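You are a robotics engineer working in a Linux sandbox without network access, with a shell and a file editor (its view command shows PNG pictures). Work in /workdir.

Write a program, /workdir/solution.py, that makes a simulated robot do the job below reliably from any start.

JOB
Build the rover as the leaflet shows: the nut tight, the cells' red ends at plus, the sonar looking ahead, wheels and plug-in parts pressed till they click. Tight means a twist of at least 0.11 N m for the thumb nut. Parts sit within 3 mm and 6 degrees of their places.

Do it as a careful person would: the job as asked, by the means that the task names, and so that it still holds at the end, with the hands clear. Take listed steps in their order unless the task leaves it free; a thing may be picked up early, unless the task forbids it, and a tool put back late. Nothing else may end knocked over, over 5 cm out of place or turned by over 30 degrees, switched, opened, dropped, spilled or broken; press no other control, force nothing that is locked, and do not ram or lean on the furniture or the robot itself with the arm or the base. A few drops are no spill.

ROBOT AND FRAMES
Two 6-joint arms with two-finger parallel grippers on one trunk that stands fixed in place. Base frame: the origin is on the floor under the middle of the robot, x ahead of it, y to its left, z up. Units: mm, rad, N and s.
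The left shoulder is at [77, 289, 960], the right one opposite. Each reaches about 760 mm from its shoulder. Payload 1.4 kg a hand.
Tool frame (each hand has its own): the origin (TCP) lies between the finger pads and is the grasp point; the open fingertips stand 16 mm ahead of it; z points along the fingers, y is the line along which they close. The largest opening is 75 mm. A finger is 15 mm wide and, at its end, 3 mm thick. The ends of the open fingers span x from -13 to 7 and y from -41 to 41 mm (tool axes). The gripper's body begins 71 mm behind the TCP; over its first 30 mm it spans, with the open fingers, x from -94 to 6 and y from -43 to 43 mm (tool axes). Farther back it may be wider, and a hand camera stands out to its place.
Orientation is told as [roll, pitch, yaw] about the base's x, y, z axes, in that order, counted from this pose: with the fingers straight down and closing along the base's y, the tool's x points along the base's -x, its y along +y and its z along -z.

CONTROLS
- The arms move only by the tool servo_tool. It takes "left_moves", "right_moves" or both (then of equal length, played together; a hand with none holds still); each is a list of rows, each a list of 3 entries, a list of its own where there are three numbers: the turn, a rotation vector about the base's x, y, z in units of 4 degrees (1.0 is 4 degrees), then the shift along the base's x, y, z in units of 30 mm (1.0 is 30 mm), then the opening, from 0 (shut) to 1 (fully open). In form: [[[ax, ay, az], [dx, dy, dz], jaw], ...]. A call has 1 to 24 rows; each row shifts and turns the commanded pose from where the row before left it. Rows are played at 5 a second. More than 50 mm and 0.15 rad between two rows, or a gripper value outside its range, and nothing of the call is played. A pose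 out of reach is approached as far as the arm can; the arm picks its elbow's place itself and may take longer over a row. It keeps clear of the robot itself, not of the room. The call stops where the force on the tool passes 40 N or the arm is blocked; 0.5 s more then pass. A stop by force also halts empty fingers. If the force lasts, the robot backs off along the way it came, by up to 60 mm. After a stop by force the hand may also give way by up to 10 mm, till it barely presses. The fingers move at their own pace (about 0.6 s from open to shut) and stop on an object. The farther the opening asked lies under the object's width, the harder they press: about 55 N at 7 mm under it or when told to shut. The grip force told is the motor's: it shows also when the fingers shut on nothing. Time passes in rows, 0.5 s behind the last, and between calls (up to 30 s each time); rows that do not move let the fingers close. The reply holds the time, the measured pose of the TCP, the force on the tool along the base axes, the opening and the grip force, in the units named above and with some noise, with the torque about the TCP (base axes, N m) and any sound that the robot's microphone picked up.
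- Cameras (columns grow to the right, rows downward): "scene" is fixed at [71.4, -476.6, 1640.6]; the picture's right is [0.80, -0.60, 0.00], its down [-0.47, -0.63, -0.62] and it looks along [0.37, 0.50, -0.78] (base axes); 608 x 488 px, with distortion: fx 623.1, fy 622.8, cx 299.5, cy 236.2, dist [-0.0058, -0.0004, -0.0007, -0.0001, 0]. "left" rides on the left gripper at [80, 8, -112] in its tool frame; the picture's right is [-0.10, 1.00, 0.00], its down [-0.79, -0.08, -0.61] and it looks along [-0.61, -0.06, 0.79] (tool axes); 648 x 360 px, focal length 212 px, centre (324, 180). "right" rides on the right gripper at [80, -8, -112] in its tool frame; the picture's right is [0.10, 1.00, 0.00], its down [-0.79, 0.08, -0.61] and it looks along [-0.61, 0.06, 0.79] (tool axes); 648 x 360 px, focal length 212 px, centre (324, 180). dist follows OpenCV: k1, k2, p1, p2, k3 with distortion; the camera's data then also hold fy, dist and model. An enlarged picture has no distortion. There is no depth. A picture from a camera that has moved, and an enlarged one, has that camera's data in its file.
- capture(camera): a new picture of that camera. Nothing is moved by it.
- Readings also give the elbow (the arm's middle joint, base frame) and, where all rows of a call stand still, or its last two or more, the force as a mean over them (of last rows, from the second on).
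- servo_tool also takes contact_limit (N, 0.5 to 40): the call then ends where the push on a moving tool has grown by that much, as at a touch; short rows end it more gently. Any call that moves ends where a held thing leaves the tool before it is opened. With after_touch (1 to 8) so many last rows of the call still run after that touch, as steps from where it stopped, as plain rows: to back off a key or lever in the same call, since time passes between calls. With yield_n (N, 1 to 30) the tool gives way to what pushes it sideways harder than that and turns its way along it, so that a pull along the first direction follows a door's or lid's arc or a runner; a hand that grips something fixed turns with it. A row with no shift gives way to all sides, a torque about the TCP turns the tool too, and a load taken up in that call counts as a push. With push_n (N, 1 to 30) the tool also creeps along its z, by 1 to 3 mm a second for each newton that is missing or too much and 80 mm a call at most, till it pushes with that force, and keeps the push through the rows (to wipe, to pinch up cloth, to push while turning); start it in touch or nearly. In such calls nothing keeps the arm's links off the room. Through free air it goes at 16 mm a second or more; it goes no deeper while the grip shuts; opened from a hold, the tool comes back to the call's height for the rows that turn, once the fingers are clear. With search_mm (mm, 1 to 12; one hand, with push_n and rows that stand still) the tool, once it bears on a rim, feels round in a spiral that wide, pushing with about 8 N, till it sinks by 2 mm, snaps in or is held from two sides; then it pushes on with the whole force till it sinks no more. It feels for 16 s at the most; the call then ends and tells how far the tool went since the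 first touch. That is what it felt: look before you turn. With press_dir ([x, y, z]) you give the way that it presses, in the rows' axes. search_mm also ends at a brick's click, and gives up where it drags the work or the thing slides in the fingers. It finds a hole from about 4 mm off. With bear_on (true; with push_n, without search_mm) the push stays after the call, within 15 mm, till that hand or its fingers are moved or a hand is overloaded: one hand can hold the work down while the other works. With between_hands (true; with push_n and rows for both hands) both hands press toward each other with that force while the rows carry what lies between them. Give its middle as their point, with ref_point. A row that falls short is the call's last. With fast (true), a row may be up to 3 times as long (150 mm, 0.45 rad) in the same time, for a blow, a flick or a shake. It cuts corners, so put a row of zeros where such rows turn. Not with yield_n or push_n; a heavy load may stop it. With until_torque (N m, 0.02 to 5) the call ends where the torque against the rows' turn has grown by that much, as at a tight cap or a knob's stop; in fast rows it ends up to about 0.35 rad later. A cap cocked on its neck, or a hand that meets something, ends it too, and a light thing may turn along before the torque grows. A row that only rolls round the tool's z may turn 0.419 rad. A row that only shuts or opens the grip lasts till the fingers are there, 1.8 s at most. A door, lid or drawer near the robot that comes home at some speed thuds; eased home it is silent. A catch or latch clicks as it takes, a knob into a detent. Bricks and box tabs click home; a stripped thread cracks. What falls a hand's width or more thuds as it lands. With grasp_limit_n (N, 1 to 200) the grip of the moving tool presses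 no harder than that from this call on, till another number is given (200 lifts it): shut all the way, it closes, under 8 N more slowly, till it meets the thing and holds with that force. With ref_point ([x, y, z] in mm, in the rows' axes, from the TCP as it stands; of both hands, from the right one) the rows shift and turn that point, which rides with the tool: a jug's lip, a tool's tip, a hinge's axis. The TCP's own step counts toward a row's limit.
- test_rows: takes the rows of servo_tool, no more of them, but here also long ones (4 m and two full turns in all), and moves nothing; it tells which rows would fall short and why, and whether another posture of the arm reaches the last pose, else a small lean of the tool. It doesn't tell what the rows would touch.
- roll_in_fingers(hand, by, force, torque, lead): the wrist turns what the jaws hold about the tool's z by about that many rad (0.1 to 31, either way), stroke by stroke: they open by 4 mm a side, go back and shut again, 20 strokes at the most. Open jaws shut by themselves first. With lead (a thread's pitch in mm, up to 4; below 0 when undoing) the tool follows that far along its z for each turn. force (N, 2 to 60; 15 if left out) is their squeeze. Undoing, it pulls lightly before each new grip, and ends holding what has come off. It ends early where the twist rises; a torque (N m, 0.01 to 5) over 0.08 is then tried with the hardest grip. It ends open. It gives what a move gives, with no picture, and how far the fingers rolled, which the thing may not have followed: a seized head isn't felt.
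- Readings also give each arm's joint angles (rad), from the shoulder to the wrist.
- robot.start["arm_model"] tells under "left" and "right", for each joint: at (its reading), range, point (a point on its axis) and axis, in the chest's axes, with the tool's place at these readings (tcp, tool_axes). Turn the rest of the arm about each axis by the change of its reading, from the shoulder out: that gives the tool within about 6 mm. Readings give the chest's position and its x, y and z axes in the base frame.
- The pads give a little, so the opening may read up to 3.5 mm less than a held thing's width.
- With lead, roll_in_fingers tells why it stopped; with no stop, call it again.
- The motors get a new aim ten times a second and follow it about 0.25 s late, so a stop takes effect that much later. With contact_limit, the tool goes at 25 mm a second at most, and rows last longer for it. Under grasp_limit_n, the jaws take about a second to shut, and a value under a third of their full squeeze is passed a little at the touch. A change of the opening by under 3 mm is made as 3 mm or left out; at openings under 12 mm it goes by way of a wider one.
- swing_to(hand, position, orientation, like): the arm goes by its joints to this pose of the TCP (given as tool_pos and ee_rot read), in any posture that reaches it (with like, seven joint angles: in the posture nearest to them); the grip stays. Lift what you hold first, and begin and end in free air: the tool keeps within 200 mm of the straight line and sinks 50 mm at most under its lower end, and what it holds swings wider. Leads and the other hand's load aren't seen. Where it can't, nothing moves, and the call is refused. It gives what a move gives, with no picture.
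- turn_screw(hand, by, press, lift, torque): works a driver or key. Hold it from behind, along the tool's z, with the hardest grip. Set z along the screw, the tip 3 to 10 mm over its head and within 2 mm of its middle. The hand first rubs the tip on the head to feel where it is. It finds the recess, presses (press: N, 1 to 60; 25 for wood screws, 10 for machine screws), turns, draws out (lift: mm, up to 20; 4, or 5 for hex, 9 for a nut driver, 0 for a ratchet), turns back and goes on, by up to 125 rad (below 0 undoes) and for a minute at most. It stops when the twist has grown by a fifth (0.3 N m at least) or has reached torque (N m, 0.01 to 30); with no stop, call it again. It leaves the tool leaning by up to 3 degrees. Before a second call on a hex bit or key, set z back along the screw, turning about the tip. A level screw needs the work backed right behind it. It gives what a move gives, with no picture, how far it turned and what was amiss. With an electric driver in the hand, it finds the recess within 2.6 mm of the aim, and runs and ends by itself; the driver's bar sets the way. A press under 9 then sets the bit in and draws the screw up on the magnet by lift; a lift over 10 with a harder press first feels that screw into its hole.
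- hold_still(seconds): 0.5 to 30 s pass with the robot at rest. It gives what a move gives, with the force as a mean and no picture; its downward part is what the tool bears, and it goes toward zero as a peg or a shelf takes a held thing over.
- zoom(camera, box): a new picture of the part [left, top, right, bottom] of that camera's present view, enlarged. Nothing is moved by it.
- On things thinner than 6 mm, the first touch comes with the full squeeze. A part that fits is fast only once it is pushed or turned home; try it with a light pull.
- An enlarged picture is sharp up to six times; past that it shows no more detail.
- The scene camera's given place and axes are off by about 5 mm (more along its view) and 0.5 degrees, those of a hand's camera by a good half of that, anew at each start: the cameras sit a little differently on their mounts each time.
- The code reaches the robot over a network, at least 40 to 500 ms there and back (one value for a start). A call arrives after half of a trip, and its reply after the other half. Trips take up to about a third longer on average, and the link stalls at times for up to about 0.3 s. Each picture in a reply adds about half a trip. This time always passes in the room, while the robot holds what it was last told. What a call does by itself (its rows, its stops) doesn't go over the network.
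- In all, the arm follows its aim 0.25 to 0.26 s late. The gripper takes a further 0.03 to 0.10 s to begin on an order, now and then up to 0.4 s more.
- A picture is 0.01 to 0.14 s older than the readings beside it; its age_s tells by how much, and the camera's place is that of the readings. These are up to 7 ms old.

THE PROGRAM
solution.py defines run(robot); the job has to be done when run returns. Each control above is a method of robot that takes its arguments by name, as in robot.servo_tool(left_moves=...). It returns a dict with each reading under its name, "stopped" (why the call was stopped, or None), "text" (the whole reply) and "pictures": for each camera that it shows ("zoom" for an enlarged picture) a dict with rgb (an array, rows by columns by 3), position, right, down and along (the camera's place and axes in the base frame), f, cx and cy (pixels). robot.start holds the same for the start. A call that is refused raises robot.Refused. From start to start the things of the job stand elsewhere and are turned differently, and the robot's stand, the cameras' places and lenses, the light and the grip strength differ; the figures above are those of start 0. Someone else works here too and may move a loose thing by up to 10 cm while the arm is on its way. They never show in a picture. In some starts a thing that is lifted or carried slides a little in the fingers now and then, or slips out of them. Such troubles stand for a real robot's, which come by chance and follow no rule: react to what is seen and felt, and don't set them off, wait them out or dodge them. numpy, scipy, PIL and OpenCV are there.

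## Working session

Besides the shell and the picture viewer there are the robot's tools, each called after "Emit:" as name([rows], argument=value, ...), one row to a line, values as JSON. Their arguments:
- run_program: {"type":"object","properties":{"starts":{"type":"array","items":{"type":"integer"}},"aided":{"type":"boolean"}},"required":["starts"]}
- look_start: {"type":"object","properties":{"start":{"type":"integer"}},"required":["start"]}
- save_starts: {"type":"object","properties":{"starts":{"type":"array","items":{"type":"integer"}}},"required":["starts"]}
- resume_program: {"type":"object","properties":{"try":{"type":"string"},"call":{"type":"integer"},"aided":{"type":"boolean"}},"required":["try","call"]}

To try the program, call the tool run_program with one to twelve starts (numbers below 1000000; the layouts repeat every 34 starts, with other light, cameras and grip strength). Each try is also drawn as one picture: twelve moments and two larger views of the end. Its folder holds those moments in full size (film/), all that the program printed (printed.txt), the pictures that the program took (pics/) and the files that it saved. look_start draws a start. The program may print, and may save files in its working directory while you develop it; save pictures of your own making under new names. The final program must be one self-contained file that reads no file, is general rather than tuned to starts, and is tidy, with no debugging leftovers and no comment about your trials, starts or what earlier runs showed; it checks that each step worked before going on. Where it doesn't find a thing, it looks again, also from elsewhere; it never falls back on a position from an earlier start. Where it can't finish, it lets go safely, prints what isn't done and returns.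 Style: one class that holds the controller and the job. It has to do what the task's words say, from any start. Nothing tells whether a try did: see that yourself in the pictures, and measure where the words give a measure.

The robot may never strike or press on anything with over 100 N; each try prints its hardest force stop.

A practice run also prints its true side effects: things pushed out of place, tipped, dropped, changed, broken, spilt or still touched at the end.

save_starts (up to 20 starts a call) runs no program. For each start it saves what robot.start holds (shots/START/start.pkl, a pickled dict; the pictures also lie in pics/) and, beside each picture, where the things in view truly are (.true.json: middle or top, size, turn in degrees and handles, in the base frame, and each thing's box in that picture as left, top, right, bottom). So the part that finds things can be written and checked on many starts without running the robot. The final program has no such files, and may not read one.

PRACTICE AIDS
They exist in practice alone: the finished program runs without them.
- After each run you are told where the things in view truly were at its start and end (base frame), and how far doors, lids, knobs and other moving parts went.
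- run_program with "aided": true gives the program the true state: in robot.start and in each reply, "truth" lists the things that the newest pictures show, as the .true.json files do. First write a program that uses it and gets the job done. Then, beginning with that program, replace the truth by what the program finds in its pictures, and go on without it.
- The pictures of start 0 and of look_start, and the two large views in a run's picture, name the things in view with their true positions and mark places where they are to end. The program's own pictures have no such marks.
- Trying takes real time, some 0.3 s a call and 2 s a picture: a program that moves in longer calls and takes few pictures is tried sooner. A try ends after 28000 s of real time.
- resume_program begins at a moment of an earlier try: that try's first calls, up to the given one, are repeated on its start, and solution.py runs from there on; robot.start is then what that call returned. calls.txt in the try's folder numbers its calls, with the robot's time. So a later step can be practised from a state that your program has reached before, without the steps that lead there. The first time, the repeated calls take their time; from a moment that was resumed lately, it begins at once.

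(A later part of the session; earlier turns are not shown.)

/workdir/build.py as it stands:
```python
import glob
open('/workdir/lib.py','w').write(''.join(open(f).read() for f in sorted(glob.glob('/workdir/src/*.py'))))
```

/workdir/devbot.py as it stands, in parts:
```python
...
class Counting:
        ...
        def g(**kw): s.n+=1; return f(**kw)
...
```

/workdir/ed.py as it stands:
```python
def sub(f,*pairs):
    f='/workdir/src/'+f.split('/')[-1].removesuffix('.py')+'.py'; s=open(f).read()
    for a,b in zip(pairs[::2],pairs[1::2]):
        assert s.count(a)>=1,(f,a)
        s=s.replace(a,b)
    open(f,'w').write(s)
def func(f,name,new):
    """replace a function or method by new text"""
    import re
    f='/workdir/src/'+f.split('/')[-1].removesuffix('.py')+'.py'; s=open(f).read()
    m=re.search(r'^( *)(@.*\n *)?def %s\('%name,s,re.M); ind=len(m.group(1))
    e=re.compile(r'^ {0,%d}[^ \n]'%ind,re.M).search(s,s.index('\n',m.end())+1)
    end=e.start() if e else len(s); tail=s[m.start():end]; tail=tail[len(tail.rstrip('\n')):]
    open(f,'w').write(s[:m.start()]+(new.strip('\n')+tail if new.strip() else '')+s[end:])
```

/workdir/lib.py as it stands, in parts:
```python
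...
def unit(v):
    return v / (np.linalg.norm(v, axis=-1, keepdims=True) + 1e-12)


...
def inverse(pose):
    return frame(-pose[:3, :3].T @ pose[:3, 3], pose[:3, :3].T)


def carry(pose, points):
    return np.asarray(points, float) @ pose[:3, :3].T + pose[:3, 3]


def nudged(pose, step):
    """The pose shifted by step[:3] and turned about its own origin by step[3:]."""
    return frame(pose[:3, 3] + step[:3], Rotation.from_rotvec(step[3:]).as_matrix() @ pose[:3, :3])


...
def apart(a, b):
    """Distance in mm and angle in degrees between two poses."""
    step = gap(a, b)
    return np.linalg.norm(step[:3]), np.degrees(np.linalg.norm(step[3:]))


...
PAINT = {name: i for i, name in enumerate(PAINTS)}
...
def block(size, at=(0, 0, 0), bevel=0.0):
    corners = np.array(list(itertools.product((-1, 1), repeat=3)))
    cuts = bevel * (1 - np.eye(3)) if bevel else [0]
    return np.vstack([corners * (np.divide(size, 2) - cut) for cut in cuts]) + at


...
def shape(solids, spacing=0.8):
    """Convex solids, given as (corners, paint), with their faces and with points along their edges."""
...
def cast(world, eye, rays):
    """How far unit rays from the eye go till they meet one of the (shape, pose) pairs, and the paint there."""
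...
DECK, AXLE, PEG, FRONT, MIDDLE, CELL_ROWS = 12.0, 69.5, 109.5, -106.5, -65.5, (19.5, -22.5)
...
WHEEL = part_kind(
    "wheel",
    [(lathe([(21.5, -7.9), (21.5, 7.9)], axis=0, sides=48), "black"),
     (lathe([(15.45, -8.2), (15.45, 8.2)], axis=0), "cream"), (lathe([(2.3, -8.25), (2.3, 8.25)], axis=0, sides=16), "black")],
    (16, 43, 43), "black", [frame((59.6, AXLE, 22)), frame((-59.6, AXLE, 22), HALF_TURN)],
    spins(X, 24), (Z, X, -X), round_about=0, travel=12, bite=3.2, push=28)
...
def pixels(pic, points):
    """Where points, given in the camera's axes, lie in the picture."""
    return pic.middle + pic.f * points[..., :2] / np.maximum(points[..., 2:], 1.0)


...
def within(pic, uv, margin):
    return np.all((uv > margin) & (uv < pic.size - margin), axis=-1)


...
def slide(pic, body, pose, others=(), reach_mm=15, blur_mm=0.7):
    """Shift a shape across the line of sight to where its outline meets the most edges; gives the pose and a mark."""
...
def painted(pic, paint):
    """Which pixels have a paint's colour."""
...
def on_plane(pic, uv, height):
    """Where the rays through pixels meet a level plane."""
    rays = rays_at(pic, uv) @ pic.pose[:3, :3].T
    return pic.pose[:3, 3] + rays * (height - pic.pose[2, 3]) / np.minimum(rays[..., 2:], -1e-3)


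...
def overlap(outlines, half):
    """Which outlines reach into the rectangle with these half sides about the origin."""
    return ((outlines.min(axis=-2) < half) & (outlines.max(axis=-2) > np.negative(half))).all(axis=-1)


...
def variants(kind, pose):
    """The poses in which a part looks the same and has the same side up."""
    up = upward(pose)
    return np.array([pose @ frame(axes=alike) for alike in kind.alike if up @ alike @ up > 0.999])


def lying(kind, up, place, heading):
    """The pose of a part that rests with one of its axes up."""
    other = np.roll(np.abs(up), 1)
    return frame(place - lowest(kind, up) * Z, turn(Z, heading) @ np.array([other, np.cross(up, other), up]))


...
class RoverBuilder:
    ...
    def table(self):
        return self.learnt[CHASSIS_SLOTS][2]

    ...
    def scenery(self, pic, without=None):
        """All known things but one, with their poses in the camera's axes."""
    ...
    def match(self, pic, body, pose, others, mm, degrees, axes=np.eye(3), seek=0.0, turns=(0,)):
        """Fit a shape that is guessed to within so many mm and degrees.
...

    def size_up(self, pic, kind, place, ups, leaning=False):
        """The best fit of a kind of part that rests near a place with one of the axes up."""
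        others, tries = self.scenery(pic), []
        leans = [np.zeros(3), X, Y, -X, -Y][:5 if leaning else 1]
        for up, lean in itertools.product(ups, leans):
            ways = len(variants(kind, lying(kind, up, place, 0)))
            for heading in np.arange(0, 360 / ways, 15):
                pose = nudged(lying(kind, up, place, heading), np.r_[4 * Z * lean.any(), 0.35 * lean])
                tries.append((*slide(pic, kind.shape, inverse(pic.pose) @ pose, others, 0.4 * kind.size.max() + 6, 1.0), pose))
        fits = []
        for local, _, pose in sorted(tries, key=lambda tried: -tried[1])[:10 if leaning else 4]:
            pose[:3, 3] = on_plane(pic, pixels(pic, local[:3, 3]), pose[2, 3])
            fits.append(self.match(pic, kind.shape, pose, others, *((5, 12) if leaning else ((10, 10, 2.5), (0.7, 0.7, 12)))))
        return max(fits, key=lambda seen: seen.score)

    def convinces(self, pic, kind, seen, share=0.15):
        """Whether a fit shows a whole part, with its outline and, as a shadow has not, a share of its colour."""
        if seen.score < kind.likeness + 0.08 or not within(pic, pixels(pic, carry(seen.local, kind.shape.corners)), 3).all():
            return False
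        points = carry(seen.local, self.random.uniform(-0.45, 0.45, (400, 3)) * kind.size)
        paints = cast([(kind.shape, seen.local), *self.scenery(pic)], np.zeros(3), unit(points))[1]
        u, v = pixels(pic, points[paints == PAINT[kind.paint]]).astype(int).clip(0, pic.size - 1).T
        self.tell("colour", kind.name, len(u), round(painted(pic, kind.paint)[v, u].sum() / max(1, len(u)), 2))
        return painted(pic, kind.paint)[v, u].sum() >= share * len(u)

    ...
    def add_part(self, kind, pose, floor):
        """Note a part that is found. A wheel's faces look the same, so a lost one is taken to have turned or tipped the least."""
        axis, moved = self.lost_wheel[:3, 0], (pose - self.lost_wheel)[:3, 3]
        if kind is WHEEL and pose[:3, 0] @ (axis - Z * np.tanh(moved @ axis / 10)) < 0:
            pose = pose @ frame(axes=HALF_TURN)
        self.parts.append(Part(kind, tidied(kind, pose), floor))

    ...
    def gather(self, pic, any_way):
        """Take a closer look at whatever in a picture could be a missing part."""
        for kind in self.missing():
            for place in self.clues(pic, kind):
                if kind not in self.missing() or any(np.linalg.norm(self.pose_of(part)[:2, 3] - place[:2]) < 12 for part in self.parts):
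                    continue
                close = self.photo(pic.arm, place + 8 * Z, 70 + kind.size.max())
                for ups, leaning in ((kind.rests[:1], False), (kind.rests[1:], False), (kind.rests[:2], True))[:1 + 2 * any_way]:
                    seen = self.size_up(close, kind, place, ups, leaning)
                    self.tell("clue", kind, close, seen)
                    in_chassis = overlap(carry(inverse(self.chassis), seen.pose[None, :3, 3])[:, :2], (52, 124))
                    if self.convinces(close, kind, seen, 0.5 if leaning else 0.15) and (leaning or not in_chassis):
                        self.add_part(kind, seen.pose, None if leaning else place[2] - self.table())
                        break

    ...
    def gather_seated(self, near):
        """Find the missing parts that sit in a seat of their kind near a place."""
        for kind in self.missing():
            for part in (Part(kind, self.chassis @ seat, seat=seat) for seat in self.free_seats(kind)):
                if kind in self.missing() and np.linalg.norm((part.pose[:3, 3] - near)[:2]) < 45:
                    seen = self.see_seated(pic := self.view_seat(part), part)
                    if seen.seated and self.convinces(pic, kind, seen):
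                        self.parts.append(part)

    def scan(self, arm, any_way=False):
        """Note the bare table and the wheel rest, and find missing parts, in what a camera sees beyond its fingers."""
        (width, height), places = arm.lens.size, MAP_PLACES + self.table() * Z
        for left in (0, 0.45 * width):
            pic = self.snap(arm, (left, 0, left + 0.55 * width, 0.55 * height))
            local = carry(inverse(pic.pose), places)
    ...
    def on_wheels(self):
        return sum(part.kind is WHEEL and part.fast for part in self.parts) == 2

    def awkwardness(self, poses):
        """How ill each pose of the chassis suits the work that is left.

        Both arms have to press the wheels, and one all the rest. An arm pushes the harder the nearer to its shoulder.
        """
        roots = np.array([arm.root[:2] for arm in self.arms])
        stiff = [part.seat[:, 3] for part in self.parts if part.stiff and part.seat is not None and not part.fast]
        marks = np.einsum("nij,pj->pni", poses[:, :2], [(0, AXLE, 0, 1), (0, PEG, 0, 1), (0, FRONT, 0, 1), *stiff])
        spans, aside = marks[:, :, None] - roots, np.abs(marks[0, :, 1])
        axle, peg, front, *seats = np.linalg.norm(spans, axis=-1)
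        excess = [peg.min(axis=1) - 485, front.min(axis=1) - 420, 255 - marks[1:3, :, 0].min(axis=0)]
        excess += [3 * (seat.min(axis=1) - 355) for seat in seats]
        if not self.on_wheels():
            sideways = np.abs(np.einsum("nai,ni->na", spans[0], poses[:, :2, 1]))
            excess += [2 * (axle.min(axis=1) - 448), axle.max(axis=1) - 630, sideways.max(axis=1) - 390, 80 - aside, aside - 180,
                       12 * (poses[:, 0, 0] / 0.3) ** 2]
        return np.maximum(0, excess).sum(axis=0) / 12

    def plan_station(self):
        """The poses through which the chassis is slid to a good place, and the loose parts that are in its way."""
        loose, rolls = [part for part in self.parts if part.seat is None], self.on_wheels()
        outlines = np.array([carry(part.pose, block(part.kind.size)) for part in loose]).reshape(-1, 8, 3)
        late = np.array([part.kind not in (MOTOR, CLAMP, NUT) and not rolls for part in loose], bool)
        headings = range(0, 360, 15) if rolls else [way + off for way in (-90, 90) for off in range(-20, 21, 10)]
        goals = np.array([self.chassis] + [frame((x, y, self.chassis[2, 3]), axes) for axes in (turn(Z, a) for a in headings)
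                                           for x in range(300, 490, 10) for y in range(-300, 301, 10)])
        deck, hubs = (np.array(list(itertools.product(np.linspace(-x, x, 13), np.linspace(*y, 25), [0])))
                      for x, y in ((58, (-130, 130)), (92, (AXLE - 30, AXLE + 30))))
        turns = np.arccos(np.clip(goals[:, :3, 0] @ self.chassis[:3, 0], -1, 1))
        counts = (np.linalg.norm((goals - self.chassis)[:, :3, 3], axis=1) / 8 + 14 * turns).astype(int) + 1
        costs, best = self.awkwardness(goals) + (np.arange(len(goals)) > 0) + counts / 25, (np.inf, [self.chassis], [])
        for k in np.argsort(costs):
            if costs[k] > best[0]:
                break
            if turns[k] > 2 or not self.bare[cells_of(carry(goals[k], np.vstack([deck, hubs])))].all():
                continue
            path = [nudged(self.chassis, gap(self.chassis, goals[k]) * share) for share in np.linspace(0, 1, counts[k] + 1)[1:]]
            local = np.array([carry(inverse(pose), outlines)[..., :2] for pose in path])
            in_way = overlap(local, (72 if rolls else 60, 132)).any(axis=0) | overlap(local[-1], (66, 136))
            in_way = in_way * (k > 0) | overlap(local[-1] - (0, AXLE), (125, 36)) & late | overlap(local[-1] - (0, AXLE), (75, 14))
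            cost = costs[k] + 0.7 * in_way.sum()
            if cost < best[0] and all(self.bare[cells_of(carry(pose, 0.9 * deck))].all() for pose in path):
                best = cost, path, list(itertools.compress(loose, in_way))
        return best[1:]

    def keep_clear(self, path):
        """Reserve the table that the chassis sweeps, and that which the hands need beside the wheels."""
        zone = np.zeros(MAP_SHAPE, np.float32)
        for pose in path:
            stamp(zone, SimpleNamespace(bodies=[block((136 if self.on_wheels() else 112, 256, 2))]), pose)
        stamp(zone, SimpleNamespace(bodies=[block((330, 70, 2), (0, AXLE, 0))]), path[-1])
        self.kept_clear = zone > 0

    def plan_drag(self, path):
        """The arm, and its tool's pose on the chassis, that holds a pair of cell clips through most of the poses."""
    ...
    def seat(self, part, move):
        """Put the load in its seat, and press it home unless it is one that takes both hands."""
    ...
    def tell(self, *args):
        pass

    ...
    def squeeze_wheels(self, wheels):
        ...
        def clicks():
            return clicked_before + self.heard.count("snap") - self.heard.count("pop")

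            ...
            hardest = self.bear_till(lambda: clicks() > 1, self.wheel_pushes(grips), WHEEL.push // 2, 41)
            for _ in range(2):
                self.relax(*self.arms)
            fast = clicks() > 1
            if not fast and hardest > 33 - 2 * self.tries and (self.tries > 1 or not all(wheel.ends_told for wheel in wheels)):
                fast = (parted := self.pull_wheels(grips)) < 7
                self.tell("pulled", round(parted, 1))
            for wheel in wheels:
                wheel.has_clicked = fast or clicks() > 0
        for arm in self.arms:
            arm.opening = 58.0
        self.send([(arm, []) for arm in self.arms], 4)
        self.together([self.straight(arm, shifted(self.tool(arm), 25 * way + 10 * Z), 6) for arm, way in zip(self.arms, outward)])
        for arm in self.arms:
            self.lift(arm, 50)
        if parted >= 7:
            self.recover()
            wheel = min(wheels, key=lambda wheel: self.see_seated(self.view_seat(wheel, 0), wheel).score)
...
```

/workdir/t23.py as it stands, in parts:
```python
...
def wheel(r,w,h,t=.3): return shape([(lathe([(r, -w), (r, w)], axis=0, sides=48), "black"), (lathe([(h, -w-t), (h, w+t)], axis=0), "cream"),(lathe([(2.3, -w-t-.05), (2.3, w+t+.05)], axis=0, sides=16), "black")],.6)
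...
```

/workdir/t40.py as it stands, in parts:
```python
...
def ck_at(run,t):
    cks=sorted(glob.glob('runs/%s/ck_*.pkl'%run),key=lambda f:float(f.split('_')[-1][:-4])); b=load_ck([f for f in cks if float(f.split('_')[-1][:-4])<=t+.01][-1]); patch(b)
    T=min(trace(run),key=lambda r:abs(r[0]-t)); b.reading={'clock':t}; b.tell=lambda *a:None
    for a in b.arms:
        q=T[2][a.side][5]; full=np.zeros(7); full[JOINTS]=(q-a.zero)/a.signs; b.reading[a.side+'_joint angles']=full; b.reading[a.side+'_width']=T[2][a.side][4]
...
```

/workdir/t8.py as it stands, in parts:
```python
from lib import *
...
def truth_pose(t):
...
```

```bash
cd /workdir; cat > /tmp/e.py <<'E'
from ed import *
func('g_survey','size_up','''    def size_up(self, pic, kind, place, ups, leaning=False):
        """The fit, best by outline and colour, of a kind of part that rests near a place with one of the axes up."""
        others, fits = self.scenery(pic), []
        leans = [np.zeros(3), X, Y, -X, -Y][:5 if leaning else 1]
        for up in ups:
            headings, tries = np.arange(0, 360 / len(variants(kind, lying(kind, up, place, 0))), 15), []
            for lean, heading in itertools.product(leans, headings):
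                pose = nudged(lying(kind, up, place, heading), np.r_[4 * Z * lean.any(), 0.35 * lean])
                tries.append((*slide(pic, kind.shape, inverse(pic.pose) @ pose, others, 0.4 * kind.size.max() + 6, 1.0), pose))
            for local, _, pose in sorted(tries, key=lambda tried: -tried[1])[:7 if leaning else 4]:
                pose[:3, 3] = on_plane(pic, pixels(pic, local[:3, 3]), pose[2, 3])
                fits.append(self.match(pic, kind.shape, pose, others, *((5, 12) if leaning else ((10, 10, 2.5), (0.7, 0.7, 12)))))
        good = [seen for seen in fits if seen.score > kind.likeness + 0.08]
        return max(good or fits, key=lambda seen: seen.score + (len(good) > 1 < len(ups)) * 1.5 * self.colour_share(pic, kind, seen))
''')
func('g_survey','convinces','''    def colour_share(self, pic, kind, seen):
        """How much of what a fit has in the part's colour shows that colour."""
        points = carry(seen.local, self.random.uniform(-0.45, 0.45, (800, 3)) * kind.size)
        paints = cast([(kind.shape, seen.local), *self.scenery(pic)], np.zeros(3), unit(points))[1]
        u, v = pixels(pic, points[paints == PAINT[kind.paint]]).astype(int).clip(0, pic.size - 1).T
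        return (painted(pic, kind.paint)[v, u].sum() + 1) / (len(u) + 1)

    def convinces(self, pic, kind, seen, share=0.15):
        """Whether a fit shows a whole part, with its outline and, as a shadow has not, a share of its colour."""
        whole = within(pic, pixels(pic, carry(seen.local, kind.shape.corners)), 3).all()
        return whole and seen.score > kind.likeness + 0.08 and self.colour_share(pic, kind, seen) > share
''')
sub('g_survey','''                for ups, leaning in ((kind.rests[:1], False), (kind.rests[1:], False), (kind.rests[:2], True))[:1 + 2 * any_way]:''',
'''                for ups, leaning in ((kind.rests, False), (kind.rests[:2], True)) if any_way else ((kind.rests[:1], False),):''',
'''        """Find the missing parts that sit in a seat of their kind near a place."""''','''        """Find the missing parts that sit, or lean, in a seat of their kind near a place."""''',
'''                        self.parts.append(part)
''','''                        self.parts.append(part)
                    elif kind is not WHEEL:
                        seen = self.size_up(pic, kind, np.r_[part.pose[:2, 3], self.table() + DECK], [Z], leaning=True)
                        self.tell("clue", kind, pic, seen)
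                        if apart(seen.pose, part.pose)[0] < 18 and self.convinces(pic, kind, seen, 0.55):
                            self.add_part(kind, seen.pose, None)
''')
sub('h_station','''        stiff = [part.seat[:, 3] for part in self.parts if part.stiff and part.seat is not None and not part.fast]
        marks = np.einsum("nij,pj->pni", poses[:, :2], [(0, AXLE, 0, 1), (0, PEG, 0, 1), (0, FRONT, 0, 1), *stiff])''',
'''        stiff = [part.seat[:, 3] for part in self.stiff_parts()]
        marks = np.einsum("nij,pj->pni", poses[:, :2], [(0, AXLE, 0, 1), (0, PEG, 0, 1), (0, FRONT, 0, 1), *stiff])''',
'''        excess += [3 * (seat.min(axis=1) - 355) for seat in seats]
        if not self.on_wheels():
            sideways = np.abs(np.einsum("nai,ni->na", spans[0], poses[:, :2, 1]))
            excess += [2 * (axle.min(axis=1) - 448), axle.max(axis=1) - 630, sideways.max(axis=1) - 390, 80 - aside, aside - 180,
                       12 * (poses[:, 0, 0] / 0.3) ** 2]
''','''        if self.on_wheels():
            excess += [3 * (seat.min(axis=1) - 355) for seat in seats]
        else:
            lever = np.abs(np.einsum("nai,ni->na", spans[0], poses[:, :2, 1])).max(axis=1)
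            excess += [2 * (axle.min(axis=1) - 448), axle.max(axis=1) - 630, lever - 390, 4 * bool(stiff) * (lever - 350),
                       80 - aside, aside - 180, 12 * (poses[:, 0, 0] / 0.3) ** 2]
''',
'''    def awkwardness(self, poses):''','''    def stiff_parts(self):
        return [part for part in self.parts if part.stiff and part.seat is not None and not part.fast]

    def awkwardness(self, poses):''',
'''            if turns[k] > 2 or not''','''            if (turns[k] > 2 and not self.stiff_parts()) or not''',
'''overlap(local, (72 if rolls else 60, 132))''','''overlap(local, (72 if rolls or self.stiff_parts() else 60, 132))''',
'''block((136 if self.on_wheels() else 112, 256, 2))''','''block((136 if self.on_wheels() or self.stiff_parts() else 112, 256, 2))''')
sub('j_steps','''                wheel.has_clicked = fast or clicks() > 0
''','''                wheel.has_clicked, wheel.stiff = fast or clicks() > 0, wheel.stiff or (self.tries > 0 and hardest < 37)
''')
E
PYTHONPATH=. python3 /tmp/e.py && python3 build.py && python3 chk.py; cat > t68.py <<'E'
from t40 import *
import sys,time
for s in (12,54,55,57,58,48,53,50,52):
    run='070_start%d'%s
    t=[float(l.split()[2]) for l in open('runs/%s/log.txt'%run) if l.startswith('CK') and 'press the wheels' in l][0]
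    b=ck_at(run,t+1); b.tries=0; t0=time.time()
    for p in b.parts: p.stiff=p.kind is WHEEL
    path,way=b.plan_station(); g=path[-1]
    try: n=len(b.plan_drag(path)[2])
    except Setback as e: n=e
    print(s,b.chassis[:2,3].round(),b.awkwardness(b.chassis[None]).round(1),'->',g[:2,3].round(),round(np.degrees(np.arctan2(g[1,0],g[0,0]))),b.awkwardness(g[None]).round(1),len(path),n,[p.kind.name for p in way],round(time.time()-t0,1))
E
OMP_NUM_THREADS=1 python3 t68.py
```

```text
unused tell args
never used RoverBuilder
never used __init__
never used build
12 [421. 134.] [34.] -> [420. 120.] 90 [6.7] 46 46 ['line sensor'] 0.3
54 [ 411. -172.] [26.2] -> [ 460. -150.] 90 [9.] 51 51 ['tail lamp'] 0.7
55 [ 403. -147.] [31.8] -> [ 403. -147.] -80 [31.8] 1 1 [] 6.1
57 [ 412. -165.] [26.7] -> [ 470. -180.] 90 [9.2] 52 52 ['tail lamp'] 1.0
58 [416. 169.] [42.8] -> [420. 150.] 90 [5.8] 46 46 ['radio'] 0.3
48 [ 375. -108.] [17.] -> [ 340. -110.] -90 [1.8] 5 5 ['controller'] 0.2
53 [381. 111.] [16.8] -> [380. 160.] 100 [2.2] 48 48 ['radio', 'line sensor'] 0.4
50 [ 361. -157.] [11.3] -> [ 340. -120.] -90 [1.8] 6 6 ['controller'] 0.2
52 [ 352. -113.] [7.8] -> [ 340. -110.] -90 [1.8] 3 3 ['line sensor'] 0.2
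```

```bash
cd /workdir; grep -n "ab=\|ab =" devbot.py sol_full.py; sed -i 's/\bab=True/ab=False/' devbot.py sol_full.py; cat sol_full.py; cmp sol_full.py solution.py; cp sol_full.py solution.py
OMP_NUM_THREADS=1 timeout 550 python3 mock.py 27 2>&1 | tail -15
```

```text
devbot.py:11:    ab=True; cap=3700; verbose=True; save=True; n=0; quiet=('load',)
import sys; sys.path.insert(0,'/workdir')
from devbot import *
@guarded
def run(robot):
    b,fresh=builder(robot,Dev); b.heard=''
    b.build()
test_rows bear bear
267 step mount the cell
293 step mount the cell
317 step mount the controller
343 step mount the radio
370 step mount the line sensor
412 step mount the line sensor
473 step mount the tail lamp
515 step press the tail lamp home
Setback (press the tail lamp home): the tail lamp needs a harder push.
533 step bring the chassis within reach
533 station [380.   0.] 15.000000000000012 []
548 step press the tail lamp home
565 step mount the sonar
The rover is built.
```

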